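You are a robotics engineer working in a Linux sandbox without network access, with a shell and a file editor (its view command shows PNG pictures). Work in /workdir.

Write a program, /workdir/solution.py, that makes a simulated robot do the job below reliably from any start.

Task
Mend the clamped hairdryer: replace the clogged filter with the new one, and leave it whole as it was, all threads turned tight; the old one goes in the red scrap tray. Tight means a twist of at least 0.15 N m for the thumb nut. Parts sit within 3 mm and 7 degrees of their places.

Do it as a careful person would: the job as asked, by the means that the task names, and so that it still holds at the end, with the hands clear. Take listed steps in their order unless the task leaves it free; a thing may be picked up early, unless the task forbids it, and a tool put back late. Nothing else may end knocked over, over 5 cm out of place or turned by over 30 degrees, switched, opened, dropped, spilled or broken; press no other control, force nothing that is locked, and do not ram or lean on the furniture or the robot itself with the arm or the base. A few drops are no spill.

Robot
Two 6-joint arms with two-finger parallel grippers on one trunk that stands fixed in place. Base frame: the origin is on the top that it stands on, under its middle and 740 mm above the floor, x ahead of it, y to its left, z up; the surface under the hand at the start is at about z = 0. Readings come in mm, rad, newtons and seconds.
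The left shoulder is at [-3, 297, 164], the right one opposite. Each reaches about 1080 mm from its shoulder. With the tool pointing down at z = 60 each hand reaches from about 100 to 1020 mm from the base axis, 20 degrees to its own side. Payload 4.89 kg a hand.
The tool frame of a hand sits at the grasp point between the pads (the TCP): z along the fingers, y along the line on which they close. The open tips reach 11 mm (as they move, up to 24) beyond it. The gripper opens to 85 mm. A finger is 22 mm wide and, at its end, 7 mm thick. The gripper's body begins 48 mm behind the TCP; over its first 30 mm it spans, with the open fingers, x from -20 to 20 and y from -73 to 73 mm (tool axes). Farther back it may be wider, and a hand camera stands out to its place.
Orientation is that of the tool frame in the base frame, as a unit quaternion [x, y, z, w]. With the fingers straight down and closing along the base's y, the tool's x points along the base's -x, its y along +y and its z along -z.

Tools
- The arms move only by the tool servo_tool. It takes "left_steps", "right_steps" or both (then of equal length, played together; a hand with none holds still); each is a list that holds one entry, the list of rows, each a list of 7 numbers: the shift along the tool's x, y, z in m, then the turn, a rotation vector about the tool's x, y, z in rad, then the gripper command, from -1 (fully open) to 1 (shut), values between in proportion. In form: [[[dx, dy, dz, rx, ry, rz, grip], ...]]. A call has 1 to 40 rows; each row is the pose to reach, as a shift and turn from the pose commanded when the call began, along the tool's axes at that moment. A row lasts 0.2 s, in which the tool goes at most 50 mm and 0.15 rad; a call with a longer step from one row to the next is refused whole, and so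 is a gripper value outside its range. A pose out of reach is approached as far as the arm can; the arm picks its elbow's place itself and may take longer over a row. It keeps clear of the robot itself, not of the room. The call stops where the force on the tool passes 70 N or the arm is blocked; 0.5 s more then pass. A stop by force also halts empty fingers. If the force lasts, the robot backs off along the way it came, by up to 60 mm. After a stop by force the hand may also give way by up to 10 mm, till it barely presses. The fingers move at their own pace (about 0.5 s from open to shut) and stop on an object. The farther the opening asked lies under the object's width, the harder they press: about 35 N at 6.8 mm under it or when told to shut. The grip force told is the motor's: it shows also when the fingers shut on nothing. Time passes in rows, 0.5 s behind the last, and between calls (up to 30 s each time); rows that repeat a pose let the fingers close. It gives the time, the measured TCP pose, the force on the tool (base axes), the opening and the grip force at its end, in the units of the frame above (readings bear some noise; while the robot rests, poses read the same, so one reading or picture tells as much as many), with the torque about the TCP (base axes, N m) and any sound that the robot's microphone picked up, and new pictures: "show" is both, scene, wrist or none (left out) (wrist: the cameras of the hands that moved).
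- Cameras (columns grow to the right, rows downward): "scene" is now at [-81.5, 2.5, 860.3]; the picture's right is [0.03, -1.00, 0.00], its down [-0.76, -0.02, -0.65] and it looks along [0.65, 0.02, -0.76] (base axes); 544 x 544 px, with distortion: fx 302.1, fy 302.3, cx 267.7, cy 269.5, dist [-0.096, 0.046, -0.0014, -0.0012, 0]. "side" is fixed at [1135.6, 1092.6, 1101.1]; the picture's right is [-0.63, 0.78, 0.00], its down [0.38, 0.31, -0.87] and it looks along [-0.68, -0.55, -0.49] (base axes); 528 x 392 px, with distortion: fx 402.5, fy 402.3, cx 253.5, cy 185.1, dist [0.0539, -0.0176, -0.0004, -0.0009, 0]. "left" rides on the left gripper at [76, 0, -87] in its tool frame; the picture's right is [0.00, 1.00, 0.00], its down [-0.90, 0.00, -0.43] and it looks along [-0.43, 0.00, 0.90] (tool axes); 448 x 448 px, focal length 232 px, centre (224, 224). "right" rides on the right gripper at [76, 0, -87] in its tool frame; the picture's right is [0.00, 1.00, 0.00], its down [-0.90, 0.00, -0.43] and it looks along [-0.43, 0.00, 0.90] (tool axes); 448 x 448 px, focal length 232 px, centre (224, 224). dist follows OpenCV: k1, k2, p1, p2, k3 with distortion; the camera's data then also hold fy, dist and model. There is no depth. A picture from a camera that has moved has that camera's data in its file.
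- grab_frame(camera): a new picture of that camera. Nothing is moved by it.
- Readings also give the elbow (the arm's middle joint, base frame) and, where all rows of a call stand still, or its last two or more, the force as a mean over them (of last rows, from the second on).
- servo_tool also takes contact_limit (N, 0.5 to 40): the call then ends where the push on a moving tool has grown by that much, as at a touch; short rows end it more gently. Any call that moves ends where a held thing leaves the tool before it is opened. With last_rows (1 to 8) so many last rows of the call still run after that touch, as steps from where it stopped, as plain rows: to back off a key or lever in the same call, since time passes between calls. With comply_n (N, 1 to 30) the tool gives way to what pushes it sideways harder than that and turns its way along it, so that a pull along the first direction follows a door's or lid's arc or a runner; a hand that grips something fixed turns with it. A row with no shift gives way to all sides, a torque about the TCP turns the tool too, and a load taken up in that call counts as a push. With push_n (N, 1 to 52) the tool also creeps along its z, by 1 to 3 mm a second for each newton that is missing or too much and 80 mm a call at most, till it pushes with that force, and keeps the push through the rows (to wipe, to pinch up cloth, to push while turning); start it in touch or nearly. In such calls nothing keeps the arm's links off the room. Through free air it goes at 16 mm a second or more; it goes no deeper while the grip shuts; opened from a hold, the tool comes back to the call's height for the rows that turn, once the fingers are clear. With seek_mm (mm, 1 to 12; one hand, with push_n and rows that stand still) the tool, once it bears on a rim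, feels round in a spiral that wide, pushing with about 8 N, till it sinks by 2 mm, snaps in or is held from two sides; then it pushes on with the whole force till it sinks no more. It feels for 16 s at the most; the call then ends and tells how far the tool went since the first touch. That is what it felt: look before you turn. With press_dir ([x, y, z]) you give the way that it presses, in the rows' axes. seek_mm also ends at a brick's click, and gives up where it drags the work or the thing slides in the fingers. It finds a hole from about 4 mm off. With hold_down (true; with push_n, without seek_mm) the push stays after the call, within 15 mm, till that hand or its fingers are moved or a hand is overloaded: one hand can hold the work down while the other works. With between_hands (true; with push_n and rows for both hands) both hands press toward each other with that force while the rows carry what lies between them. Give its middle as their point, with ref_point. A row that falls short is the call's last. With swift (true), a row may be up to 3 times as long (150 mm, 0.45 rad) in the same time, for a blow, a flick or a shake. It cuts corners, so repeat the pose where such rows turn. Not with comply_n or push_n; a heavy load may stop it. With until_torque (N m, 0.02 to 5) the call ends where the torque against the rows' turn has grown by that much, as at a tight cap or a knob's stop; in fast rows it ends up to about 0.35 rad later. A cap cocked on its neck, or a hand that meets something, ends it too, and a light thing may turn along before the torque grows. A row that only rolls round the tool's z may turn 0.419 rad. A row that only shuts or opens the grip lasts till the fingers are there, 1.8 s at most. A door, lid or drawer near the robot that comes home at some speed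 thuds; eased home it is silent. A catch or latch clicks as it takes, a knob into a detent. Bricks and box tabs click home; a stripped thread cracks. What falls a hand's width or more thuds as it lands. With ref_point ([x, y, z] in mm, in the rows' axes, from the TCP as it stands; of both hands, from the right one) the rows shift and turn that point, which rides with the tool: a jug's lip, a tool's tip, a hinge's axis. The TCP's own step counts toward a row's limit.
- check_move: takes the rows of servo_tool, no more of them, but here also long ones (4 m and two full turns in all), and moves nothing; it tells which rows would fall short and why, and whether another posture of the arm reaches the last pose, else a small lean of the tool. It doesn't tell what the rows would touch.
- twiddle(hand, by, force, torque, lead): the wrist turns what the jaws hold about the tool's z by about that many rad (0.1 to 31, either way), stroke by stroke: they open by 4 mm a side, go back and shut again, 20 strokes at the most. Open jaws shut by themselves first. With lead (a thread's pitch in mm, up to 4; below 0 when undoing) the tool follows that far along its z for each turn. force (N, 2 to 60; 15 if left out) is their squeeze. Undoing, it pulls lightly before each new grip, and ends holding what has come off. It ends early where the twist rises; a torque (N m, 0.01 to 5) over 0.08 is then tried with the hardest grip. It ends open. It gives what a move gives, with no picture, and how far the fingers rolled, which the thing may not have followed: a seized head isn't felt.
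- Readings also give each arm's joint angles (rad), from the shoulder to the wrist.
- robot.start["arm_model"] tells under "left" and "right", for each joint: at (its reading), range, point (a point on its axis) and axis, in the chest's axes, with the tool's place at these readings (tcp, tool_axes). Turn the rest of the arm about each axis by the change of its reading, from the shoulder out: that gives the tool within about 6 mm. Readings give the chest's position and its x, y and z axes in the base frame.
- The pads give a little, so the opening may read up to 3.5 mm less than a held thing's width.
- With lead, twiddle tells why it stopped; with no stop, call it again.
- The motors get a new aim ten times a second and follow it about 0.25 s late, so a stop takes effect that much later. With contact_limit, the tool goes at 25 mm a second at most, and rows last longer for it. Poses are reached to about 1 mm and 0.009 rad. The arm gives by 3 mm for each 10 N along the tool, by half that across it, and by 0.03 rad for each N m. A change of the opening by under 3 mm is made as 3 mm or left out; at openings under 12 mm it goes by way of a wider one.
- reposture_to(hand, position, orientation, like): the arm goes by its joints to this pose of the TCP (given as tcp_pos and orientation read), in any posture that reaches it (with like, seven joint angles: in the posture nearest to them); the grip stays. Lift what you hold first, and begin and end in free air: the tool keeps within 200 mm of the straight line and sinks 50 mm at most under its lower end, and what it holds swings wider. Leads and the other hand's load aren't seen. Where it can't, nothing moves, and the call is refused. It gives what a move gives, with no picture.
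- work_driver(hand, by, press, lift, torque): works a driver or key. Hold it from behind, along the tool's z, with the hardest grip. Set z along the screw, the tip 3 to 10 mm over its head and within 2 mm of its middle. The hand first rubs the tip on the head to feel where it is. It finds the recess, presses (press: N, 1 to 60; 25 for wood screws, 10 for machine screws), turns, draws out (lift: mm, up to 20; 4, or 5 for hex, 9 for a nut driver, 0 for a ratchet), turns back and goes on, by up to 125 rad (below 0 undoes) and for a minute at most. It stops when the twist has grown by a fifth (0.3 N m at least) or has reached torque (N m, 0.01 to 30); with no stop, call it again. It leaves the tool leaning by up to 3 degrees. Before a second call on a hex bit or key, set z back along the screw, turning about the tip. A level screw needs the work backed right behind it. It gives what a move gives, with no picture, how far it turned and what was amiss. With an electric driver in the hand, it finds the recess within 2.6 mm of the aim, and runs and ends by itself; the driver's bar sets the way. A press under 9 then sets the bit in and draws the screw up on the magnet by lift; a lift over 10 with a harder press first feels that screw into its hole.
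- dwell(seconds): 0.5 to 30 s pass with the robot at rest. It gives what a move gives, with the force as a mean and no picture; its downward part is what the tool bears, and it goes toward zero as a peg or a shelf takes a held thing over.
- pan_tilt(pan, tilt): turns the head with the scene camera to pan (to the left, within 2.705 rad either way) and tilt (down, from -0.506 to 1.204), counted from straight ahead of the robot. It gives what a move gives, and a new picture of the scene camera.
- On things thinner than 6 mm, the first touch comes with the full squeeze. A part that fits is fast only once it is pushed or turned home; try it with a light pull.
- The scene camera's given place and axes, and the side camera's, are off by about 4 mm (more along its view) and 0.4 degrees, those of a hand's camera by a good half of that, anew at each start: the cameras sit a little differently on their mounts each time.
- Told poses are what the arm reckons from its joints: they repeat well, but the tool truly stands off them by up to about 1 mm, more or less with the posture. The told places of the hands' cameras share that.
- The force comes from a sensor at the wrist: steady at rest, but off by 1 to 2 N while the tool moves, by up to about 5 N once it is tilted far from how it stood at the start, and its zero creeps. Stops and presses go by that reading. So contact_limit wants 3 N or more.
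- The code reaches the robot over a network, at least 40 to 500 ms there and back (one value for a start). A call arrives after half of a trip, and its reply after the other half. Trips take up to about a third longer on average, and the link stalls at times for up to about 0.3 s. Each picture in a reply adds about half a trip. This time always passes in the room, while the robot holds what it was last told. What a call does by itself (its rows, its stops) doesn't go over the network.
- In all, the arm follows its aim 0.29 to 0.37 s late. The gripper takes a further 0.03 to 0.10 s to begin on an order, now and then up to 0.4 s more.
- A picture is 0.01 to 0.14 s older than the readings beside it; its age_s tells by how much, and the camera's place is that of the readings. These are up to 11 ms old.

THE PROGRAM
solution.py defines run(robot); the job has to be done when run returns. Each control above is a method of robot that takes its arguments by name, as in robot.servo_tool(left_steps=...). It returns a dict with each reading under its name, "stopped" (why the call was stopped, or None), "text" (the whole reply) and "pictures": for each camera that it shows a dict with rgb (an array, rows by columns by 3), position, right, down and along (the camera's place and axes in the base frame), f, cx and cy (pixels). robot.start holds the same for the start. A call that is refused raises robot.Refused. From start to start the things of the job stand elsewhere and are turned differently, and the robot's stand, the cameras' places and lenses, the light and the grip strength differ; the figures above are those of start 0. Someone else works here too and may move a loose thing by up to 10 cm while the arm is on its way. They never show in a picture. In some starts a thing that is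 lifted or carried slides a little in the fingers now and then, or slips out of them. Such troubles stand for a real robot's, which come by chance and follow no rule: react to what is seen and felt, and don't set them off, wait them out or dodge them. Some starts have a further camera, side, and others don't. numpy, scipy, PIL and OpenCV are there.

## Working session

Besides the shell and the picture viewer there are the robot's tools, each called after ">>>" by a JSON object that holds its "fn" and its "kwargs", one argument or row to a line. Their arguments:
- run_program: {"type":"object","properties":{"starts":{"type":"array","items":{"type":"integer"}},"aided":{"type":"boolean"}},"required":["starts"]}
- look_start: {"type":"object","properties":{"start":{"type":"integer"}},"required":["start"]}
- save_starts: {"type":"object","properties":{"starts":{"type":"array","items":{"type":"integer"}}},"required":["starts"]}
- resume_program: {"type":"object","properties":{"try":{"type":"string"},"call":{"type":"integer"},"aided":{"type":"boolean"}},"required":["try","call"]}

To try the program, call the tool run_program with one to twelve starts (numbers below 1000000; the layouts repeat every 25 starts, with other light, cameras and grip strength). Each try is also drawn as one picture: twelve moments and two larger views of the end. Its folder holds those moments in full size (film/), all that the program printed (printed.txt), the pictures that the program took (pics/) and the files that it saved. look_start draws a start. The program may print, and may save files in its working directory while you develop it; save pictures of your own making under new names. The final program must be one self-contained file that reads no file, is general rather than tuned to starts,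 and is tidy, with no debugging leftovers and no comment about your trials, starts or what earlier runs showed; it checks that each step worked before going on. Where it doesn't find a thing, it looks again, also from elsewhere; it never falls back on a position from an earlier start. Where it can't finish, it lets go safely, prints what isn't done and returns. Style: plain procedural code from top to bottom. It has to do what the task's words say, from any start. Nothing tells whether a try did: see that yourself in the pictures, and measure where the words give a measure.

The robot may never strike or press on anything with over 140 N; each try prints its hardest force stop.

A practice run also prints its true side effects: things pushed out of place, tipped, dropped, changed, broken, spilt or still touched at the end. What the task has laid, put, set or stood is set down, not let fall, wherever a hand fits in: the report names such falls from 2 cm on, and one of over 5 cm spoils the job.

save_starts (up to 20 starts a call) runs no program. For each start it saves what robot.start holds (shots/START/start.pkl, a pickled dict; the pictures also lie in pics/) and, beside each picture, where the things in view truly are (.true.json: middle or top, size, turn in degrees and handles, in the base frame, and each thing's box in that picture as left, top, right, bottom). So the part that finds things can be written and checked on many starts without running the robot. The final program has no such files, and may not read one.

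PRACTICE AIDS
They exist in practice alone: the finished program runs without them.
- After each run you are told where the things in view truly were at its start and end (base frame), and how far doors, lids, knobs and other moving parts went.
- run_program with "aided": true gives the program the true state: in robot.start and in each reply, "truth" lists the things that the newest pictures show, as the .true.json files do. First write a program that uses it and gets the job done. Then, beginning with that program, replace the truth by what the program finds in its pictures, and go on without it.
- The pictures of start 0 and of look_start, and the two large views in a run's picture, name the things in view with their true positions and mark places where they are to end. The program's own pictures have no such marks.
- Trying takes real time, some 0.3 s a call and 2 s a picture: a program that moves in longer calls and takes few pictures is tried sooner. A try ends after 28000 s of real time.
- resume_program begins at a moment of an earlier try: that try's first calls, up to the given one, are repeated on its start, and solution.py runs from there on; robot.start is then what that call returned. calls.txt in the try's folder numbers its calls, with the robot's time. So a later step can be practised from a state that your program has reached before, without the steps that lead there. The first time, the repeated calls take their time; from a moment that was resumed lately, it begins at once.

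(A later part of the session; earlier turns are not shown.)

```bash
cd /workdir && cat src/a_head.py src/b_vision.py
```

```text
"""Change the intake filter of the clamped hairdryer.

On the dryer's upright stud sit, from below: filter, lint screen, intake cover and
thumb nut. They are taken off one by one, the clogged filter goes to the scrap tray,
and the stack is built up again on the new filter. Every step begins by looking for
its part and is repeated until the part is seen where it belongs.

Lengths are in mm, angles in rad, places in the base frame.
"""
from itertools import product
from types import SimpleNamespace

import cv2
import numpy as np
from scipy.optimize import least_squares, minimize
from scipy.spatial.transform import Rotation

UP = np.array([0.0, 0.0, 1.0])
UPRIGHT = Rotation.identity()
FLIP = Rotation.from_rotvec([np.pi, 0, 0])
FINGERS_DOWN = Rotation.from_quat([0, 1, 0, 0])
CAMERA = np.array([76.0, 0.0, -87.0])  # a hand's camera in its tool frame
SIDE = {"left": 1, "right": -1}
OTHER = {"left": "right", "right": "left"}
SHOULDERS = {hand: np.array([60.0, 420.0 * side, 164.0]) for hand, side in SIDE.items()}
FOLD, STRETCH = 170.0, 765.0  # the least and the greatest distance from shoulder to wrist
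TRAVEL_HEIGHT, CARRY_HEIGHT = 238.0, 78.0
DRAG = 70.0  # how far a part is drawn out of a cramped place
CELL = 3.0
YAWS = sorted(np.arange(-12, 12) * np.pi / 12, key=abs)

NUT, COVER, SCREEN, OLD, NEW = "thumb nut", "intake cover", "lint screen", "clogged filter", "new filter"
FOAM = (OLD, NEW)

# seat: height of the part's underside on the dryer. rings: the circles on its face, rim first.
# reach: how far its middle lies beyond the TCP when it is held. shut: the opening asked for to
# hold it; foam is held lightly, as its hole narrows in a grip. lightness, warmth: see tones().
PARTS = {
    NUT: SimpleNamespace(radius=13.3, height=14.0, seat=182.0, rings=(13.1, 3.0),
                         reach=19.0, shut=19.0, lightness=(-1.2, 1.2), warmth=(0.08, 1.5)),
    COVER: SimpleNamespace(radius=29.6, height=30.0, seat=152.0, rings=(28.0, 23.9, 3.3),
                           reach=15.0, shut=52.0, lightness=(-2.5, -0.25), warmth=(-0.25, 0.25)),
    SCREEN: SimpleNamespace(radius=26.0, height=10.0, seat=167.0, rings=(25.8, 23.2, 7.0, 3.2),
                            reach=17.5, shut=44.0, lightness=(-0.8, 0.7), warmth=(-0.2, 0.15)),
    OLD: SimpleNamespace(radius=26.0, height=15.0, seat=152.0, rings=(25.4, 3.25),
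                         reach=16.5, shut=43.0, lightness=(-0.75, 0.55), warmth=(0.0, 0.45)),
    NEW: SimpleNamespace(radius=26.0, height=15.0, seat=152.0, rings=(25.4, 3.25),
                         reach=16.5, shut=43.0, lightness=(-1.0, 0.8), warmth=(-2.0, -0.25)),
}
COVER_MOUTH = (29.6, 27.5)
COLLAR_RADIUS, COLLAR_HEIGHT = 9.0, 4.0  # under the nut's knurled body
STUD_RADIUS, STUD_TOP, NUT_TOP = 2.5, 190.0, 196.0
NUT_LEAD_IN = 7.3  # the nut is over the stud's tip once it is less than this above its seat

# The dryer in its own frame (x along the handle): rods, each from one ball (x, y, z, radius) to another.
HANDLE_HEIGHT = 115.0
DRYER_RODS = np.array([
    ((0, 0, 15, 23), (0, 0, 66, 34)), ((0, 0, 66, 34), (0, 0, 120, 41)), ((0, 0, 120, 41), (0, 0, 190, 34)),  # barrel
    ((0, 0, HANDLE_HEIGHT, 19), (130, 0, HANDLE_HEIGHT, 28)), ((92, 29, 110, 23), (106, 29, 110, 23)),  # handle, plug
    ((0, 55, 0, 11), (0, 55, 80, 11)), ((0, 25, 66, 16), (0, 56, 66, 16))])  # clamp
PLATE_MIDDLE, PLATE_HALF, PLATE_TOP = np.array([35.0, 12.0]), np.array([105.0, 60.0]), 10.0

TRAY_HALF, TRAY_FLOOR = np.array([85.0, 70.0]), 5.0
TRAY_RIMS = {"scrap": 22.0, "spares": 12.0}
LEAFLET_LEAN, LEAFLET_HEIGHT = 0.52, 265.0


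class Mishap(Exception):
    """A step went wrong and can be tried again."""


class Blocked(Mishap):
    """The hand could not go the way that was chosen."""


class Trouble(Exception):
    """The job cannot go on."""


# ---------------------------------------------------------------- geometry

def wrap(angle):
    return (angle + np.pi) % (2 * np.pi) - np.pi


def distance(a, b):
    """The distance between places, seen from above."""
    return np.linalg.norm(np.asarray(a)[..., :2] - np.asarray(b)[..., :2], axis=-1)


def spin(angle):
    return Rotation.from_rotvec(angle * UP)


def into_frame(points, origin, yaw):
    """Points in the axes of a thing that stands on the table at an origin, turned by a yaw."""
    return (points - np.array([*origin[:2], 0.0])) @ spin(yaw).as_matrix()


def outside_rectangle(points, half):
    """The signed distance, seen from above, to a rectangle round the origin."""
    beyond = abs(points[..., :2]) - half
    return np.linalg.norm(np.maximum(beyond, 0), axis=-1) + np.minimum(beyond.max(axis=-1), 0)


def grid(middle, half, step, z=0.0):
    """Level points round a middle, as a table with x along its rows and y along its columns."""
    half = np.broadcast_to(half, 2)
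    xs, ys = (middle[k] + step * np.arange(-(half[k] // step), half[k] // step + 1) for k in (0, 1))
    x, y = np.meshgrid(xs, ys, indexing="ij")
    return np.stack([x, y, np.full_like(x, z)], axis=-1).astype(float)


def arc(radius, z, angles):
    """Points of a level circle and its tangents there."""
    cos, sin = np.cos(angles), np.sin(angles)
    return np.stack([radius * cos, radius * sin, z + 0 * cos], axis=1), np.stack([-sin, cos, 0 * cos], axis=1)


def circle(radius, z=0.0, count=40):
    return arc(radius, z, 2 * np.pi * np.arange(count) / count)


def line(start, end, count):
    """Points of a straight line and its direction at each."""
    way = np.subtract(end, start)
    return np.linspace(start, end, count), np.tile(way / np.linalg.norm(way), (count, 1))


def join(edges):
    return np.concatenate([edge[0] for edge in edges]), np.concatenate([edge[1] for edge in edges])


def turned(edges, turn):
    return turn.apply(edges[0]), turn.apply(edges[1])


def make_pose(middle, turn=UPRIGHT, score=0.0):
    """Where a part's middle is, how it is turned, and how well the pictures bear that out."""
    return SimpleNamespace(middle=np.array(middle, float), turn=turn, score=score)


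def tilt(turn):
    return np.arccos(np.clip(turn.apply(UP)[2], -1, 1))


def rest_height(name, turn):
    """The height of a part's middle over its lowest point."""
    return PARTS[name].height / 2 * abs(np.cos(tilt(turn))) + PARTS[name].radius * np.sin(tilt(turn))


# ---------------------------------------------------------------- pictures

def camera_pose(picture, mount):
    """The place and axes of a picture's camera, corrected by the shift and turn of its mount."""
    axes = np.stack([picture["right"], picture["down"], picture["along"]], axis=1).astype(float)
    return SimpleNamespace(picture=picture, eye=picture["position"] + axes @ mount[:3],
                           axes=axes @ Rotation.from_rotvec(mount[3:]).as_matrix())


def make_view(picture, mount=np.zeros(6), grey=None):
    """A picture with its camera's pose, its slopes of brightness and the table's colour in it."""
    view = camera_pose(picture, mount)
    view.rgb, view.grey = picture["rgb"].astype(np.float32), grey
    log = cv2.GaussianBlur(np.log(view.rgb + 25), (0, 0), 0.8)
    view.du, view.dv = cv2.Sobel(log, -1, 1, 0, scale=1 / 8), cv2.Sobel(log, -1, 0, 1, scale=1 / 8)
    return view


def project(view, points):
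    picture = view.picture
    local = (np.asarray(points, float) - view.eye) @ view.axes
    depth = np.maximum(local[..., 2], 1.0)
    x, y = local[..., 0] / depth, local[..., 1] / depth
    if "dist" in picture:
        k1, k2, p1, p2, k3 = picture["dist"]
        r2 = x * x + y * y
        scale = 1 + r2 * (k1 + r2 * (k2 + r2 * k3))
        x, y = (x * scale + 2 * p1 * x * y + p2 * (r2 + 2 * x * x),
                y * scale + 2 * p2 * x * y + p1 * (r2 + 2 * y * y))
    return np.stack([picture["cx"] + picture["f"] * x, picture["cy"] + picture.get("fy", picture["f"]) * y], axis=-1)


def sample(image, pixels):
    """The image's three channels at these pixels; zero outside the picture."""
    flat = np.clip(pixels, -9, 9999).astype(np.float32).reshape(-1, 2)
    table = np.zeros((len(flat) // 256 + 1, 256, 2), np.float32)
    table.reshape(-1, 2)[:len(flat)] = flat
    values = cv2.remap(image, table, None, cv2.INTER_LINEAR)
    return values.reshape(-1, 3)[:len(flat)].reshape(pixels.shape[:-1] + (3,))


def colours(view, points):
    return sample(view.rgb, project(view, points))


def tones(rgb, grey):
    """Lightness, redness and warmth of colours, as logarithms against the table's grey."""
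    red, green, blue = np.moveaxis(np.log(rgb + 8) - np.log(grey + 8), -1, 0)
    return (red + green + blue) / 3, red - 2 * green + blue, red - blue


def edge_score(view, edges, places, contrast=0.04):
    """For each place of a set of edges, roughly the share of them that the picture shows."""
    points, tangents = edges
    world = np.reshape(places, (-1, 1, 3)) + points
    pixels = project(view, world)
    way = project(view, world + 0.1 * tangents) - pixels
    way = (way / (np.linalg.norm(way, axis=-1, keepdims=True) + 1e-9)).astype(np.float32)
    du, dv = sample(view.du, pixels), sample(view.dv, pixels)
    across = ((du * way[..., 1:] - dv * way[..., :1]) ** 2).mean(axis=-1)
    along = ((du * way[..., :1] + dv * way[..., 1:]) ** 2).mean(axis=-1)
    return ((np.sqrt(across) - np.sqrt(along)) / np.sqrt(across + along + contrast ** 2)).mean(axis=-1)


def best_place(view, edges, places, contrast=0.04):
    """The place among these at which the edges show best, and their score there."""
    places = places.reshape(-1, 3)
    scores = edge_score(view, edges, places, contrast)
    return places[scores.argmax()], scores.max()


def climb(score, steps):
    """The offsets from zero with the best score, searched at the scale of the steps; a zero step stays."""
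    basis = np.diag(steps).astype(float)[np.nonzero(steps)]
    simplex = np.vstack([np.zeros(len(basis)), np.eye(len(basis))])
    found = minimize(lambda q: -score(q @ basis), simplex[0], method="Nelder-Mead",
                     options={"initial_simplex": simplex, "xatol": 0.04, "fatol": 2e-4})
    return found.x @ basis


def centre_edges(view, edges, guess, half):
    """Where level edges of known height lie near a guess, and their score."""
    place, _ = best_place(view, edges, grid(guess, half, 0.8, guess[2]))
    place = place + climb(lambda shift: edge_score(view, edges, place + shift, 0.12)[0], (0.4, 0.4, 0))
    return place, edge_score(view, edges, place)[0]


# ---------------------------------------------------------------- parts in pictures

def spoke_edges(z):
    """The edges of the sixteen spokes in the cover's face."""
    spoke = join([line((15, side, z), (22, side, z), 3) for side in (-1.8, 1.8)])
    return join([turned(spoke, spin(k * np.pi / 8)) for k in range(16)])


SPOKES = spoke_edges(PARTS[COVER].height / 2)


def face_edges(name, end):
    """The edges on a part's top (end 1) or underside (end -1)."""
    part = PARTS[name]
    z = end * part.height / 2
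    if name == COVER and end < 0:
        return [circle(radius, z) for radius in COVER_MOUTH]
    if name == NUT and end < 0:
        return [circle(part.rings[0], z + COLLAR_HEIGHT), circle(part.rings[1], z)]
    return [circle(radius, z) for radius in part.rings] + [SPOKES] * (name == COVER)


def outline(name, pose, eye):
    """The edges that a part shows to an eye, as offsets from its middle."""
    part = PARTS[name]
    x, y, z = pose.turn.apply(eye - pose.middle, inverse=True)
    end, aside = np.copysign(1, z), np.hypot(x, y)
    face_on = abs(z) - part.height / 2 > 0.3 * aside
    edges = face_edges(name, end) if face_on else []
    if not face_on or abs(np.cos(tilt(pose.turn))) < 0.7 < aside / (2 * part.radius):
        seen = np.arctan2(y, x) + np.arccos(min(part.radius / aside, 1)) * np.linspace(-1, 1, 20)
        ends = {1: part.height / 2, -1: -part.height / 2 + COLLAR_HEIGHT * (name == NUT)}
        near, far = arc(part.radius, ends[end], seen), arc(part.radius, ends[-end], seen)
        edges += [far] + [near] * (not face_on) + [line(near[0][k], far[0][k], 12) for k in (0, -1)]
        if name == NUT and not face_on:
            edges.append(arc(COLLAR_RADIUS, -part.height / 2, seen + np.pi * (end < 0)))
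    return turned(join(edges), pose.turn)


def looks_like(view, name, pose):
    """Whether the picture has the part's colour where this pose puts it."""
    part = PARTS[name]
    x, y, z = pose.turn.apply(view.eye - pose.middle, inverse=True)
    if abs(z) > 0.6 * np.hypot(x, y):
        skin = join([circle(share * part.radius, np.copysign(part.height / 2, z), 20) for share in (0.45, 0.75)])
        shade = 1.2 * np.sin(tilt(pose.turn))
    else:
        seen = np.arctan2(y, x) + np.linspace(-0.9, 0.9, 20)
        skin = join([arc(part.radius, share * part.height, seen) for share in (-0.2, 0.2)])
        shade = 1.2
    rgb = np.median(colours(view, pose.middle + pose.turn.apply(skin[0])), axis=0)
    lightness, redness, warmth = tones(rgb, view.grey)
    if name in (NUT, SCREEN) and rgb.max() > 228 and warmth > -0.15:
        return True  # metal that mirrors a lamp
    return (part.lightness[0] - shade < lightness < part.lightness[1]
            and part.warmth[0] < warmth < part.warmth[1] and redness < 0.35)


def pose_score(views, name, pose, contrast=0.04):
    return np.mean([edge_score(view, outline(name, pose, view.eye), pose.middle, contrast)[0] for view in views])


def refine(views, name, pose):
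    """The pose near a given one that fits several pictures best."""
    def moved(offsets):
        return make_pose(pose.middle + offsets[:3], pose.turn * Rotation.from_rotvec(offsets[3:]))

    def best(choices):
        return max((moved(np.array(offsets)) for offsets in choices), key=lambda other: pose_score(views, name, other, 0.12))

    ray = (pose.middle - views[0].eye) / np.linalg.norm(pose.middle - views[0].eye)
    pose = best([*(depth * ray), 0, 0, 0] for depth in np.arange(-7.5, 8, 1.5))
    twist = 0.03 * (name == COVER)
    if twist:
        pose = best([0, 0, 0, 0, 0, k * np.pi / 64] for k in range(8))
    for scale in (1.0, 0.4):
        steps = scale * np.array([1.5, 1.5, 2.5, 0.06, 0.06, twist])
        pose = moved(climb(lambda offsets: pose_score(views, name, moved(offsets), 0.12), steps))
    pose.score = pose_score(views, name, pose)
    return pose


def recentre(view, name, pose, half):
    """A pose shifted on the level to where one picture shows the part."""
    middle, score = centre_edges(view, outline(name, pose, view.eye), pose.middle, half)
    return make_pose(middle, pose.turn, score)


def facing(view, pose):
    """The cosine of the angle at which a view sees a part's top."""
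    return (view.eye - pose.middle) @ pose.turn.apply(UP) / np.linalg.norm(view.eye - pose.middle)


def spokes_show(views, pose):
    """How well the views show spokes on the cover's top; a middling score if none of them faces it."""
    views = [view for view in views if facing(view, pose) > 0.55]
    return max((np.mean([edge_score(view, turned(SPOKES, pose.turn * spin(k * np.pi / 64)), pose.middle)[0]
                         for view in views]) for k in range(8) if views), default=0.25)


def collar_shows(view, pose):
    """Whether the nut's hole stands proud of its rim on the end that faces a close view."""
    outward = pose.turn.apply(UP) * np.sign(facing(view, pose))
    rim, hole = (turned(circle(radius), pose.turn) for radius in PARTS[NUT].rings)
    middle, _ = centre_edges(view, rim, pose.middle + 5 * outward, 4)
    heights = np.arange(-2, 6.1, 0.25)
    return heights[edge_score(view, hole, middle + np.outer(heights, outward), 0.3).argmax()] > COLLAR_HEIGHT / 2


def which_way_up(views, name, pose, last):
    """Settle which end of a part is its top: the cover's has spokes, the nut's no collar; else the higher.

    A part that lies on its side where it was last known to lie has not turned round.
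    """
    ways = [pose, make_pose(pose.middle, pose.turn * FLIP, pose.score)]
    alike = pose.turn.apply(UP) @ last.turn.apply(UP)
    if abs(np.cos(tilt(pose.turn))) < 0.3 and abs(alike) > 0.9 and distance(pose.middle, last.middle) < 30:
        return ways[int(alike < 0)]
    if name == COVER:
        return max(ways, key=lambda way: spokes_show(views, way))
    if name != NUT or pose.middle[2] > 145:
        return min(ways, key=lambda way: tilt(way.turn))
    for view in views:
        if np.linalg.norm(view.eye - pose.middle) < 220 and 0.35 < abs(facing(view, pose)) < 0.96:
            return ways[int(collar_shows(view, pose) == (facing(view, pose) > 0))]
    return pose


def resting_turns(name):
    """The ways in which a part may lie, in groups: flat, leaning, leaning steeply, and fallen on its side or over."""
    def leaned(lean, step, count):
        return [spin(k * step) * Rotation.from_rotvec([0, lean, 0]) for k in range(count)]

    fallen = leaned(np.pi / 2, np.pi / 18, 36 if name == NUT else 18) + [FLIP] * (name == COVER)
    flat = leaned(0, np.pi / 32, 2 if name == COVER else 1)
    return flat, leaned(0.38, np.pi / 4, 8), leaned(0.75, np.pi / 6, 12) + leaned(1.15, np.pi / 9, 18), fallen


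def guess_poses(view, name, middle, half, floors, turns):
    """The likeliest poses of a part that rests at one of these heights in a square round a middle."""
    guesses = []
    for turn in turns:
        for floor in floors:
            for tile in grid(middle, half, 44, floor + rest_height(name, turn)).reshape(-1, 3):
                pitch = np.linalg.norm(view.eye - tile) / 160
                edges = outline(name, make_pose(tile, turn), view.eye)
                place, score = best_place(view, (edges[0][::2], edges[1][::2]), grid(tile, 23, pitch, tile[2]))
                if score > 0.15:
                    place, score = best_place(view, edges, grid(place, pitch, pitch / 2, place[2]))
                    guesses.append(make_pose(place, turn, score))
    return sorted((guess for guess in guesses if looks_like(view, name, guess)), key=lambda guess: -guess.score)
```

```bash
cd /workdir && cat src/c_survey.py src/d_motion.py
```

```text
# ---------------------------------------------------------------- the table in pictures

def clearance(mask):
    """How far each cell of a plan's mask lies inside it."""
    return CELL * cv2.distanceTransform(np.pad(mask, 1).astype(np.uint8), cv2.DIST_L2, 5)[1:-1, 1:-1]


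def patches(mask, least, most=np.inf):
    """The connected patches of a plan's mask whose area lies between two bounds."""
    _, labels, sizes, _ = cv2.connectedComponentsWithStats(mask.astype(np.uint8), connectivity=4)
    areas = sizes[:, cv2.CC_STAT_AREA] * CELL ** 2
    return [labels == k for k in range(1, len(areas)) if least < areas[k] < most]


def hull(mask):
    corners = cv2.convexHull(cv2.findNonZero(mask.astype(np.uint8)))
    return cv2.fillConvexPoly(np.zeros(mask.shape, np.uint8), corners, 1) > 0


def plan_values(plan, places, points):
    """What a plan, laid out on these places, holds at some points."""
    cells = np.round((points[..., :2] - places[0, 0, :2]) / CELL).astype(int)
    cells = np.clip(cells, 0, np.array(plan.shape) - 1)
    return plan[cells[..., 0], cells[..., 1]]


def bare_table(rgb, grey):
    """The cells of a plan that show the empty table top."""
    lightness, _, warmth = tones(cv2.GaussianBlur(rgb, (0, 0), 1.2), grey)
    slope = sum(cv2.Sobel(tone, -1, k, 1 - k, scale=1 / 8) ** 2 for tone in (lightness, warmth) for k in (0, 1))
    smooth = (slope < 0.025 ** 2) & (abs(lightness) < 0.6) & (abs(warmth) < 0.17)
    wide = np.any([np.zeros_like(smooth)] + patches(clearance(smooth) > 12, 40000), axis=0)
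    return smooth & (clearance(~wide) < 16)


def read_leaflet(table, places, axis):
    """The foot of the leaflet's board: a long line with free table beyond it and none before it."""
    middles = grid((axis[0] - 190, axis[1]), (130, 180), 9).reshape(-1, 1, 3)
    before, beyond = grid((-36, 0), (27, 216), 27).reshape(-1, 3), grid((12, 0), (0, 180), 18).reshape(-1, 3)
    found = []
    for yaw in np.arange(-0.5, 0.51, 0.05):
        free = [plan_values(table, places, middles + spin(yaw).apply(strip)).mean(axis=1) for strip in (before, beyond)]
        scores = free[1] - 2 * free[0]
        found.append(SimpleNamespace(middle=middles[scores.argmax(), 0], yaw=yaw, score=scores.max()))
    return max(found, key=lambda foot: foot.score)


def read_layout(view):
    """The table and the rough places of the things on it, from the head camera; None if any is missing."""
    places = grid((480, 0), (400, 800), CELL)
    rgb = colours(view, places)
    grey = np.median(colours(view, grid((530, 0), (130, 480), 10)), axis=(0, 1))
    _, redness, warmth = tones(rgb, grey)
    table = bare_table(rgb, grey)
    if table.sum() * CELL ** 2 < 150000:
        return None
    top = hull(table)

    red = clearance(cv2.morphologyEx((top & (redness > 0.3)).astype(np.uint8), cv2.MORPH_CLOSE, np.ones((7, 7))))
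    dryer = places[(redness > 0.25) & (clearance(red < 48) > 70) & (clearance(~top) < 100)]
    spares = [places[patch].mean(axis=0) for patch in patches(warmth < -0.35, 1200, 5000)
              if clearance(top)[patch].min() > 20]
    if red.max() < 52 or len(dryer) * CELL ** 2 < 1500 or not spares:
        return None
    axis = np.median(dryer, axis=0)
    axis = (axis + (view.eye - axis) * HANDLE_HEIGHT / view.eye[2])[:2]
    return SimpleNamespace(
        places=places, room=clearance(table), inland=clearance(top), axis=axis,
        scrap=places[red > red.max() - 6].mean(axis=0), spare=min(spares, key=lambda place: distance(place, axis)),
        leaflet=read_leaflet(table, places, axis))


def read_tray(view, kind, guess, half):
    """A tray's middle and turn, from its rim near a guess; None if it doesn't show."""
    x, y, z = *(TRAY_HALF - 1), TRAY_RIMS[kind]
    rim = join([line((-x + 18, side * y, z), (x - 18, side * y, z), 10) for side in (-1, 1)]
               + [line((side * x, -y + 18, z), (side * x, y - 18, z), 8) for side in (-1, 1)])
    places = grid(guess, half, 3.0)
    redness, lightness = (tones(colours(view, places + TRAY_FLOOR * UP), view.grey)[k] for k in (1, 0))
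    places = places[redness > 0.25] if kind == "scrap" else places[(lightness > 0) | (redness < -0.25)]
    if len(places) == 0:
        return None
    place, _, yaw = max(((*best_place(view, turned(rim, spin(yaw)), places), yaw)
                         for yaw in np.arange(-np.pi / 2, np.pi / 2, 0.06)), key=lambda found: found[1])

    def score(offsets):
        return edge_score(view, turned(rim, spin(yaw + offsets[3])), place + offsets[:3])[0]

    offsets = climb(score, (1, 1, 0, 0.02))
    return SimpleNamespace(middle=place + offsets[:3], yaw=yaw + offsets[3]) if score(offsets) > 0.4 else None


def read_handle(views, axis):
    """The direction from the dryer's axis in which all views show its red handle."""
    yaws = np.arange(0, 2 * np.pi, 0.03)
    points = np.array([*axis, 0]) + np.stack([arc(radius, HANDLE_HEIGHT + 10, yaws)[0] for radius in (50, 65, 80)])
    red = np.mean([tones(colours(view, points), view.grey)[1] > 0.3 for view in views], axis=(0, 1))
    return np.angle(np.sum(red ** 4 * np.exp(1j * yaws)))


# ---------------------------------------------------------------- moving

def command(job, control, **arguments):
    """Call a control of the robot, keep its readings, and tell why it stopped early, if it did."""
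    job.state = getattr(job.robot, control)(**arguments)
    return job.state["stopped"]


def servo(job, hand, rows, **options):
    return command(job, "servo_tool", **{hand + "_steps": [np.asarray(rows, float).tolist()]}, **options)


def look(job, hand):
    return make_view(job.robot.grab_frame(camera=hand)["pictures"][hand], job.mounts[hand], job.greys.get(hand))


def tool_pose(job, hand):
    return np.array(job.state[hand + "_tcp_pos"], float), Rotation.from_quat(job.state[hand + "_orientation"])


def attitude(yaw, lean):
    """Fingers down, turned about the vertical, then leaned so that the hand's camera rises."""
    return spin(yaw) * FINGERS_DOWN * Rotation.from_rotvec([0, lean, 0])


def tool_angles(job, hand):
    """The hand's yaw, counted on past half a turn as the wrist is wound, and its lean."""
    joints = job.state[hand + "_joint angles"]
    wound = SIDE[hand] * (joints[6] - joints[0])
    turn = tool_pose(job, hand)[1]
    x, y, _ = turn.apply([0, 1, 0])
    yaw = wound + wrap(np.arctan2(-x, y) - wound)
    return yaw, (attitude(yaw, 0).inv() * turn).as_rotvec()[1]


def grip_value(opening):
    return 1 - 2 * opening / 85


def tip_reach(opening):
    """How far the fingertips stand beyond the TCP."""
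    return np.interp(opening, [10, 27, 40, 52, 60, 70, 85], [24.2, 23.7, 22.5, 20.6, 18.8, 16.0, 10.9])


def stroke(job, hand, place, yaw, lean, step, **options):
    """One call's worth of the straight way to a pose; tells why it stopped and whether that was all the way."""
    start, turn = tool_pose(job, hand)
    start_yaw = tool_angles(job, hand)[0]
    slant, end_slant = (attitude(start_yaw, 0).inv() * turn).as_rotvec(), np.array([0, lean, 0])
    angle = np.hypot(yaw - start_yaw, np.linalg.norm(end_slant - slant))
    count = int(max(np.linalg.norm(place - start) / step, angle / 0.14)) + 1
    rows = []
    for share in np.arange(1, count + 1)[:40 if angle < 2.5 else 18] / count:
        aim = attitude(start_yaw + share * (yaw - start_yaw), 0) * Rotation.from_rotvec(slant + share * (end_slant - slant))
        rows.append([*turn.apply(share * (place - start) / 1000, inverse=True), *(turn.inv() * aim).as_rotvec(),
                     grip_value(job.openings[hand])])
    return servo(job, hand, rows, **options), len(rows) == count


def glide(job, hand, place, yaw, lean, step, touch=None):
    """Move the tool straight toward a pose. With a touch in newtons, tell whether such a push ended the move."""
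    options = {"contact_limit": touch} if touch else {}
    for _ in range(12):
        stopped, last = stroke(job, hand, np.asarray(place, float), yaw, lean, step, **options)
        if stopped and "left the tool" in stopped:
            if job.held and hand == job.hand:
                check_hold(job)
        elif stopped and touch:
            return True
        elif stopped:
            raise Blocked(f"the {hand} hand was stopped: {stopped}")
        elif last:
            break
    return False


def move(job, hand, place, yaw=0.0, lean=0.0, step=35.0, touch=None):
    """Glide to a pose and, unless a touch ends the move, make sure that the tool got there."""
    if glide(job, hand, place, yaw, lean, step, touch):
        return True
    reached, turn = tool_pose(job, hand)
    if np.linalg.norm(reached - place) > 5 or (turn.inv() * attitude(yaw, lean)).magnitude() > 0.08:
        raise Blocked(f"the {hand} hand did not reach its aim")
    return False


def creep(job, hand, place, yaw=0.0, lean=0.0):
    """Move slowly along a way that should be free, and stop at any touch."""
    if move(job, hand, place, yaw, lean, step=15, touch=8):
        raise Blocked(f"the {hand} hand met something on its way")


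def settle(job, hand, place, yaw=0.0, lean=0.0):
    """Take out what a move leaves of its way."""
    for _ in range(3):
        if np.linalg.norm(tool_pose(job, hand)[0] - place) > 0.3:
            move(job, hand, place, yaw, lean)


def set_fingers(job, hand, opening, rows=2):
    """Open or shut the fingers to a width, gradually if over many rows."""
    widths = np.linspace(job.openings[hand], opening, rows)[1:]
    job.openings[hand] = opening
    servo(job, hand, [[0, 0, 0, 0, 0, 0, grip_value(width)] for width in [*widths, opening]])


def gate(place, turn):
    """Where the line of the fingers through a low place meets the carrying height."""
    ahead = turn.apply(UP)
    return place + max(CARRY_HEIGHT - place[2], 0) / min(ahead[2], -0.5) * ahead


def rise(job, hand, height=TRAVEL_HEIGHT):
    """Draw the hand back along its fingers from the table, then straight up to a height."""
    yaw, lean = tool_angles(job, hand)
    place = gate(*tool_pose(job, hand))
    for aim, step in ((place, 15), ([*place[:2], height], 30)):
        if tool_pose(job, hand)[0][2] < aim[2] - 2:
            glide(job, hand, aim, yaw, lean, 6 if job.held else step)


def stand_up(job, hand):
    """Raise a hand to the height at which it passes over the dryer, with its fingers pointing down."""
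    rise(job, hand)
    yaw, lean = tool_angles(job, hand)
    if abs(lean) > 0.1:
        glide(job, hand, tool_pose(job, hand)[0], yaw, 0.0, 30)


def rest(job, hand):
    """Take a hand out of the way, high up on its own side."""
    stand_up(job, hand)
    aside = max(290, SIDE[hand] * job.axis[1] + 270)
    place = np.array([job.axis[0], SIDE[hand] * aside, 390])
    if np.linalg.norm(tool_pose(job, hand)[0] - place) > 20:
        move(job, hand, place)


def travel(job, hand, place, yaw=0.0, height=TRAVEL_HEIGHT):
    """Bring a hand over a place, above everything on the table, with the other hand out of its way."""
    if hand != job.hand:
        rest(job, OTHER[hand])
        job.hand = hand
    stand_up(job, hand)
    move(job, hand, [*place[:2], height], yaw, step=45)


def swing(hand, place):
    """The turn of the arm's first joint when its wrist is over a place; below zero it is outward."""
    ahead, left, _ = np.moveaxis(place - SHOULDERS[hand], -1, 0)
    return np.arctan2(-SIDE[hand] * left, ahead) - np.arcsin(np.minimum(133 / np.hypot(ahead, left), 1))


def within_reach(hand, place, height=TRAVEL_HEIGHT):
    """A place for the hand, drawn in so far that the elbow stays bent and the upper arm high."""
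    shoulder = SHOULDERS[hand]
    farthest = np.hypot(100 + np.sqrt(STRETCH ** 2 - (height + 242 - shoulder[2]) ** 2), 133)
    return shoulder[:2] + (place[:2] - shoulder[:2]) * min(1, farthest / distance(place, shoulder))


def look_from(job, hand, place, yaw=0.0, height=TRAVEL_HEIGHT):
    travel(job, hand, within_reach(hand, place, height), yaw, height)
    return look(job, hand)
```

```bash
cd /workdir && cat src/e_find.py src/f_grasp.py
```

```text
# ---------------------------------------------------------------- finding things

def survey(job):
    """Find the table and the things on it with the head camera, looking again if something is hidden."""
    picture = job.robot.start["pictures"]["scene"]
    for pan, down in ((0.0, 0.85), (0.25, 0.95), (-0.25, 0.75), (None, None)):
        layout = read_layout(make_view(picture))
        if layout:
            break
        if pan is None:
            raise Trouble("the dryer, the scrap tray and the new filter are not all in sight")
        for hand, side in SIDE.items():
            move(job, hand, [400, side * 340, 480])
        command(job, "pan_tilt", pan=pan, tilt=down)
        picture = job.state["pictures"]["scene"]
    job.layout, job.axis = layout, layout.axis
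    job.poses[NEW] = make_pose(layout.spare + (TRAY_FLOOR + PARTS[NEW].height / 2) * UP)
    job.trays = {"scrap": SimpleNamespace(middle=layout.scrap, yaw=0.0),
                 "spares": SimpleNamespace(middle=layout.spare, yaw=0.0)}


def spot_nut(job, hand):
    """Find the nut on the dryer from above, and note the table's colour in this hand's camera."""
    for shift in ((20, 0), (70, -70), (70, 70), (0, -110), (0, 110)):
        view = look_from(job, hand, job.axis + shift, height=300)
        places = grid(view.eye + (40, 0, 0), (120, 260), 10)
        view.grey = np.median(colours(view, places[plan_values(job.layout.room, job.layout.places, places) > 15]), axis=0)
        job.greys[hand] = view.grey
        for nut in guess_poses(view, NUT, job.axis, 88, [PARTS[NUT].seat], [UPRIGHT])[:3]:
            cover = make_pose(nut.middle - 22 * UP)
            if nut.score > 0.45 and looks_like(view, COVER, cover):
                return nut.middle[:2]
    raise Trouble("the thumb nut is not in sight on the dryer")


def calibrate(job, hand):
    """Work out from several views of the nut where the dryer's axis is and how the hand's camera sits."""
    face = join([circle(radius) for radius in PARTS[NUT].rings])
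    for _ in range(3):
        top = np.array([*spot_nut(job, hand), NUT_TOP])
        sightings = []
        for shift, yaw, height in (((0, 0), 0, 300), ((0, 0), 1.57, 240), ((50, 60), 0, 240), ((50, -60), 0, 240),
                                   ((0, 0), -1.57, 240), ((0, 0), 0, 218)):
            view = look_from(job, hand, top[:2] + shift, yaw, height)
            place, score = centre_edges(view, face, top, 14)
            if score > 0.45:
                sightings.append((view, project(view, place)))

        def misfit(guess):
            errors = [project(camera_pose(view.picture, guess[:6]), guess[6:]) - pixel for view, pixel in sightings]
            return np.concatenate([np.ravel(errors) / 0.2, guess[:3] / 3, guess[3:6] / 0.005, [(guess[8] - NUT_TOP) / 0.4]])

        fit = least_squares(misfit, np.array([0, 0, 0, 0, 0, 0, *top]))
        if len(sightings) >= 5 and abs(fit.fun).max() < 5:
            job.mounts[hand], job.axis = fit.x[:6], fit.x[6:8]
            job.studs[hand] = np.array([*job.axis, STUD_TOP])
            job.handle = read_handle([view for view, _ in sightings], job.axis)
            return
    raise Trouble(f"the {hand} camera's views of the thumb nut do not agree")


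def note_stud(job, hand):
    """Measure anew where the tip of the stud stands for this hand, as the dryer gives a little in its clamp."""
    view = look_from(job, hand, job.axis + (55, 0))
    stud, score = centre_edges(view, circle(STUD_RADIUS), job.studs[hand], 3.2)
    if score > 0.66:
        job.studs[hand] = stud


def note_trays(job, view, place):
    """Measure anew the trays that stand near a place."""
    for kind, tray in job.trays.items():
        if distance(tray.middle, place) < 200:
            job.trays[kind] = read_tray(view, kind, tray.middle, 111) or tray


def on_dryer(job, pose):
    return distance(pose.middle, job.axis) < 45 and pose.middle[2] > 145


def on_stud(job, pose):
    return on_dryer(job, pose) and distance(pose.middle, job.axis) < 3 and tilt(pose.turn) < 0.25


def home_pose(job, name):
    return make_pose([*job.axis, PARTS[name].seat + PARTS[name].height / 2])


def at_home(job, name, pose):
    return on_stud(job, pose) and abs(pose.middle[2] - home_pose(job, name).middle[2]) < 2.2


def in_tray(job, kind, place, margin=0.0):
    tray = job.trays[kind]
    return outside_rectangle(into_frame(place, tray.middle, tray.yaw), TRAY_HALF) < -margin


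def off_plate(job, points):
    return outside_rectangle(into_frame(points, job.axis, job.handle)[..., :2] - PLATE_MIDDLE, PLATE_HALF)


def laid(job, name, pose, slack):
    """A pose that is within a slack of resting squarely on what is under it, made exactly so."""
    lean, hinge = tilt(pose.turn), np.cross(UP, pose.turn.apply(UP))
    square = np.pi / 2 * np.round(lean / (np.pi / 2))
    turn = Rotation.from_rotvec((square - lean) * hinge / max(np.linalg.norm(hinge), 1e-9)) * pose.turn
    if on_dryer(job, pose):
        floor = PARTS[name].seat
    elif any(in_tray(job, kind, pose.middle) for kind in job.trays):
        floor = TRAY_FLOOR
    else:
        floor = PLATE_TOP if off_plate(job, pose.middle) < 0 else 0.0
    height = floor + rest_height(name, turn)
    if abs(square - lean) < slack and abs(height - pose.middle[2]) < 36 * slack:
        return make_pose([*pose.middle[:2], height], turn, pose.score)
    return make_pose(pose.middle, turn, pose.score) if on_stud(job, pose) else pose


def hand_for(job, place):
    return "left" if place[1] > job.axis[1] else "right"


def in_plain_sight(job, middle, eye):
    """Whether the line from an eye to a place on the table keeps well clear of the dryer."""
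    return middle[2] > 145 or dryer_gap(job, np.linspace(middle, eye, 20)[3:]).min() > 15


def may_hover(job, hand, place):
    """Whether a hand can look down from over a place, clear of the leaflet and of its own shoulder."""
    foot = job.layout.leaflet
    return into_frame(np.array([*place[:2], 0]), foot.middle, foot.yaw)[0] > -90 and distance(place, SHOULDERS[hand]) > 270


def view_from_aside(job, hand, middle, views):
    """A further picture of a place, from where it is not hidden and apart from the given views."""
    def merit(place):
        eye = np.array([*place, TRAVEL_HEIGHT]) + FINGERS_DOWN.apply(CAMERA)
        return (may_hover(job, hand, place), all(distance(eye, view.eye) > 55 for view in views),
                in_plain_sight(job, middle, eye))

    shifts = [(0, 0), (76, 0)] + [point[:2] + (76, 0) for radius in (65, 130) for point in circle(radius, count=8)[0]]
    return look_from(job, hand, max((within_reach(hand, middle[:2] + shift) for shift in shifts), key=merit))


def close_views(job, hand, name, middle):
    """Pictures of a place on the table from close above and from two sides, as far as the hand has room."""
    place, views, yaws = np.array([*middle[:2], 2 * PARTS[name].radius + 42]), [], []
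    for yaw in YAWS:
        if (len(views) < 2 and all(abs(wrap(yaw - other)) > 1.2 for other in yaws)
                and hand_room(job, hand, name, place, yaw, 0, 85, 85) > 10):
            job.openings[hand] = 85.0
            travel(job, hand, place, yaw)
            creep(job, hand, place, yaw)
            views.append(look(job, hand))
            yaws.append(yaw)
    return views


def confirm(job, name, views, pose):
    """Fit a guess to the pictures; None unless it is this part, clearly seen."""
    fitted = refine(views, name, pose)
    pose = which_way_up(views, name, fitted, job.poses[name])
    if pose is not fitted:
        pose = refine(views, name, pose)
    sunk = rest_height(name, pose.turn) - pose.middle[2]
    if pose.score < 0.42 or sunk > 9 or not any(looks_like(view, name, pose) for view in views):
        return None
    if name in (OLD, SCREEN):
        lift = (PARTS[name].height - PARTS[SCREEN].height) / 2 * pose.turn.apply(UP)
        hub = turned(circle(PARTS[SCREEN].rings[2], PARTS[SCREEN].height / 2), pose.turn)
        has_hub = np.mean([edge_score(view, hub, pose.middle + lift)[0] for view in views]) > 0.35
        if tilt(pose.turn) < 1 and has_hub != (name == SCREEN):
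            return None
    pose.views = views
    return pose


def likely_places(job, name, guesses):
    """The three best guesses that lie apart from each other, on the table and not on another part."""
    layout, chosen = job.layout, []
    taken = [(pose.middle, PARTS[other].radius + 5) for other, pose in job.poses.items()
             if other != name and not on_dryer(job, pose)]
    for guess in guesses:
        if (guess.score > 0.33 and len(chosen) < 3 and all(distance(guess.middle, place) > apart for place, apart in taken)
                and leaflet_gap(job, guess.middle) > -10 and plan_values(layout.inland, layout.places, guess.middle) > 0):
            chosen.append(guess)
            taken.append((guess.middle, 20))
    return chosen


def two_views(job, hand, place, views):
    """Complete some pictures of a place to two that show it from different sides."""
    views = [view for view in views if in_plain_sight(job, place, view.eye)][:2]
    while len(views) < 2:
        views.append(view_from_aside(job, hand, place, views))
    return views


def convincing(name, pose):
    """Whether the pictures leave no doubt of a pose; the black cover shows least when it stands upright."""
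    return pose.score > (0.47 if name == COVER and tilt(pose.turn) < 0.25 else 0.53)


def sight(job, name, hand, middle, half, floors):
    """Look down on a place for a part that rests at one of these heights: first for it flat, then in any way."""
    first, groups = look_from(job, hand, middle), resting_turns(name)
    for guess in likely_places(job, name, guess_poses(first, name, middle, half, floors, groups[0])):
        if guess.score > 0.42:
            pose = confirm(job, name, two_views(job, hand, guess.middle, [first]), guess)
            if pose and convincing(name, pose) and laid(job, name, pose, 0.22) is not pose:
                return pose
    for guess in likely_places(job, name, guess_poses(first, name, middle, half, floors, sum(groups, []))):
        views = [] if on_dryer(job, guess) else close_views(job, hand, name, guess.middle)
        views = two_views(job, hand, guess.middle, views + [first])
        rivals = [confirm(job, name, pair, seed) for pair in (views, views[::-1]) for turns in groups
                  for seed in guess_poses(pair[0], name, guess.middle, 0, floors, turns)[:3]]
        if any(rivals):
            return max(filter(None, rivals), key=lambda rival: rival.score)
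    return None


def find(job, name, hand):
    """Find a part: where it was last, then all over the table. On the dryer it is looked for with this hand."""
    last, layout = job.poses[name].middle, job.layout
    places = [place for place in grid(job.axis + (50, 0), (300, 700), 150).reshape(-1, 3)
              if plan_values(layout.inland, layout.places, place - (70, 0, 0)) > 0
              and may_hover(job, hand_for(job, place), place) and swing(hand_for(job, place), place) > -0.8]
    searches = [(hand_for(job, place), place, 132, [TRAY_FLOOR - 1])
                for place in [last] + sorted(places, key=lambda place: distance(place, last))]
    searches.insert(0 if distance(last, job.axis) < 70 and last[2] > 145 else 1,
                    (hand, job.axis, 44, np.arange(PARTS[name].seat - 8, STUD_TOP + 4, 8)))
    sightings = []
    for search in searches:
        try:
            sightings += filter(None, [sight(job, name, *search)])
        except Blocked as mishap:
            print(f"While looking for the {name}: {mishap}.")
        if sightings and convincing(name, sightings[-1]):
            break
    if not sightings:
        raise Trouble(f"the {name} is nowhere in sight")
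    job.poses[name] = max(sightings, key=lambda pose: (convincing(name, pose), pose.score))
    return job.poses[name]


# ---------------------------------------------------------------- room for the hand

def dryer_gap(job, points, top=NUT_TOP):
    """How far points keep from the dryer, built up to a height, and from its stud and clamp."""
    local = into_frame(points, job.axis, job.handle)
    gaps = []
    for start, end in DRYER_RODS:
        way = (end - start)[:3]
        share = np.clip((local - start[:3]) @ way / (way @ way), 0, 1)
        nearest = start + share[..., None] * (end - start)
        gaps.append(np.linalg.norm(local - nearest[..., :3], axis=-1) - nearest[..., 3])
    stud = np.maximum(distance(points, job.axis) - STUD_RADIUS, points[..., 2] - STUD_TOP)
    return np.minimum(np.maximum(np.min(gaps, axis=0), points[..., 2] - top), stud)


def leaflet_gap(job, points):
    """How far points keep from the leaflet, whose board leans back toward the robot."""
    foot = job.layout.leaflet
    ahead, across, height = np.moveaxis(into_frame(points, foot.middle, foot.yaw), -1, 0)
    off_board = ahead * np.cos(LEAFLET_LEAN) + height * np.sin(LEAFLET_LEAN)
    return np.max([off_board, height - LEAFLET_HEIGHT, abs(across) - 320], axis=0)


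def gap(job, name, points):
    """How far points keep from everything but one part."""
    height = points[..., 2]
    gaps = [height, dryer_gap(job, points, PARTS[name].seat if on_dryer(job, job.poses[name]) else NUT_TOP),
            leaflet_gap(job, points), np.maximum(off_plate(job, points), height - PLATE_TOP)]
    for kind, tray in job.trays.items():
        rim = outside_rectangle(into_frame(points, tray.middle, tray.yaw), TRAY_HALF)
        gaps += [np.maximum(rim, height - TRAY_FLOOR), np.maximum(abs(rim + 2) - 3, height - TRAY_RIMS[kind])]
    for other, pose in job.poses.items():
        if other != name and not on_dryer(job, pose):
            top = pose.middle[2] + rest_height(other, pose.turn)
            gaps.append(np.maximum(distance(points, pose.middle) - PARTS[other].radius - 2, height - top))
    return np.min(gaps, axis=0)


def hand_balls(hand, place, turn, opening, width):
    """Middles and radii of balls that fill the hand, its camera and its wrist, as the fingers shut to a width."""
    tip, side = tip_reach(width), opening / 2
    finger = [(x, y + 3.5, tip - 3.5, 3.5) for x in (-7.5, 0, 7.5) for y in np.linspace(side, width / 2, 3)]
    finger += [(-5, side + 5, tip - 14, 6), (5, side + 5, tip - 14, 6), (0, side + 9, tip - 30, 12),
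               (0, side + 14, -30, 16), (0, 53, -63, 20), (0, 20, -63, 20)]
    balls = np.array(finger + [(x, -y, z, radius) for x, y, z, radius in finger] + [
        (0, 0, -110, 42), (0, 0, -170, 46), (0, 0, -242, 62), (*CAMERA, 28), (45, 0, -105, 28)])
    middles = place + turn.apply(balls[:, :3])
    wrist, arm = middles[-3], spin(-SIDE[hand] * swing(hand, middles[-3]))
    outward = arm.apply([0, SIDE[hand], 0])
    housing = wrist + 100 * SIDE[hand] * np.cross(outward, turn.apply(UP))
    return np.vstack([middles, housing, housing + 127 * outward]), np.append(balls[:, 3], [62, 62])


def hand_room(job, hand, name, place, yaw, lean, opening, width):
    """How far the hand keeps from other things in a pose and on its way out; far below zero if out of reach."""
    turn = attitude(yaw, lean)
    way = np.linspace(place, gate(place, turn), 4)
    way = np.vstack([way, np.linspace(way[-1], [*way[-1, :2], TRAVEL_HEIGHT], 5)[1:]])
    rooms = []
    for part_of_way in (way[:3], way[3:]):
        balls, radii = hand_balls(hand, part_of_way[0], turn, opening, width)
        balls = balls + (part_of_way - part_of_way[0])[:, None]
        spans = np.linalg.norm(balls[:, -1] - SHOULDERS[hand], axis=1)
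        wound = SIDE[hand] * yaw + swing(hand, balls[0, -2])
        if abs(wound) > 2.95 or spans.min() < FOLD or spans.max() > STRETCH + 20:
            return -np.inf
        rooms.append((gap(job, name, balls) - radii).min())
    return min(rooms)


def passes_low(job, place, turn):
    """Whether the hand and its part have room over a place at every height down to the carrying height."""
    name = job.held.name
    width, place = 2 * PARTS[name].radius, np.array([*place[:2], CARRY_HEIGHT])
    balls, radii = hand_balls(job.hand, place, turn, width, width)
    balls = np.vstack([balls, place + turn.apply([[-20, 0, 17], [20, 0, 17]])])
    column = np.outer(np.arange(0, TRAVEL_HEIGHT - CARRY_HEIGHT, 20), UP)
    return (gap(job, name, balls + column[:, None]) - np.append(radii, [10, 10])).min() > 22


def righting_lean(name, axis):
    """The hand's lean that stands a part, with this axis in the tool frame, most nearly upright; and the tilt left."""
    choices = []
    for sense in (1,) if name in (COVER, NUT) else (1, -1):
        needed = np.arctan2(sense * axis[0], -sense * axis[2])
        lean = np.clip(needed, -0.4, 1.0) if abs(needed) > 0.12 else 0.0
        choices.append((lean, abs(needed - lean)))
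    return min(choices, key=lambda choice: choice[1])


def plan_grasps(job, hand, name, pose):
    """The ways to take a part across its rim with room for the hand, the plainest first."""
    part, axis = PARTS[name], pose.turn.apply(UP)
    if on_stud(job, pose):
        return [SimpleNamespace(place=pose.middle + part.reach * UP, yaw=0.0, lean=0.0, opening=2 * part.radius + 14)]
    width = part.shut if name in FOAM else 2 * part.radius
    if np.hypot(axis[0], axis[1]) < 0.12:
        yaws, middle = YAWS, pose.middle
    else:
        yaws, middle = wrap(np.arctan2(axis[1], axis[0]) + np.array([0, np.pi])), pose.middle - 2.5 * UP
    grasps = []
    for yaw, lean in product(yaws, (0.0, -0.25, 0.25, -0.5, 0.5, 0.75, 1.0)):
        turn = attitude(yaw, lean)
        cost = 6 * abs(lean) + 0.4 * abs(yaw) + 10 * righting_lean(name, turn.apply(axis, inverse=True))[1]
        for higher, spare in ((0, 14), (0, 8), (3, 14), (3, 8), (6, 14), (6, 8)):
            place, opening = middle + higher * UP - part.reach * turn.apply(UP), 2 * part.radius + spare
            room = hand_room(job, hand, name, place, yaw, lean, opening, width)
            if room > -1 and higher < rest_height(name, pose.turn) + 11 * abs(np.sin(lean)):
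                grasps.append(SimpleNamespace(place=place, yaw=yaw, lean=lean, opening=opening,
                                              cost=cost + 0.4 * higher - 0.1 * spare + 5 * max(0, 1 - room)))
    return sorted(grasps, key=lambda grasp: grasp.cost)


def plan_drags(job, name, pose):
    """The ways to lay shut fingertips on a part and draw it toward the wrist, the one into the most open place first."""
    top = pose.middle + (rest_height(name, pose.turn) + 4) * UP
    rim = pose.middle + circle(PARTS[name].radius, count=12)[0]
    drags = []
    for hand, yaw, lean in product(SIDE, YAWS, (0.5, -0.5, 0.75, -0.75, 1.0)):
        place = top - attitude(yaw, lean).apply([-11 * np.sign(lean), 0, tip_reach(0)])
        pull = spin(yaw).apply([DRAG * np.sign(lean), 0, 0])
        room = min(hand_room(job, hand, name, place + share * pull, yaw, lean, 0, 0) for share in (0, 0.5, 1))
        if room > 1 and plan_values(job.layout.inland, job.layout.places, top + pull) > 60:
            free = np.mean([gap(job, name, rim + share * pull).min() for share in (0.2, 0.4, 0.7, 1)])
            merit = free + 0.1 * dryer_gap(job, top + pull + 90 * UP) + 0.5 * min(room, 8) - abs(yaw) - abs(lean)
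            drags.append(SimpleNamespace(hand=hand, place=place, yaw=yaw, lean=lean, opening=0.0, pull=pull, merit=merit))
    return sorted(drags, key=lambda drag: -drag.merit)


def parking_costs(job, hand, name):
    """The free places on a hand's side of the table, and how awkward each is to reach."""
    layout = job.layout
    places = layout.places[layout.room > 45]
    places = places[(SIDE[hand] * (places[:, 1] - job.axis[1]) > 0) & (dryer_gap(job, places + HANDLE_HEIGHT * UP) > 104)
                    & (into_frame(places, layout.leaflet.middle, layout.leaflet.yaw)[:, 0] > 30) & (leaflet_gap(job, places) > 90)]
    for kind in job.trays:
        places = places[~in_tray(job, kind, places, -55)]
    for other, pose in job.poses.items():
        places = places if other == name else places[distance(places, pose.middle) > 95]
    cramped = np.maximum(0, 90 - plan_values(layout.room, layout.places, places))
    brink = np.maximum(0, 130 - plan_values(layout.inland, layout.places, places))
    outward = np.maximum(0, -0.2 - swing(hand, places))
    return places, 0.4 * distance(places, job.axis) + 3 * (cramped + brink) + 1000 * outward


def roomier_hand(job):
    """The hand on whose side three parts are set aside more easily."""
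    def awkwardness(hand):
        places, costs = parking_costs(job, hand, NUT)
        for _ in range(2):
            if len(places):
                apart = distance(places, places[costs.argmin()]) > 95
                places, costs = places[apart], costs[apart]
        return costs.min(initial=np.inf)

    return min(SIDE, key=awkwardness)
```

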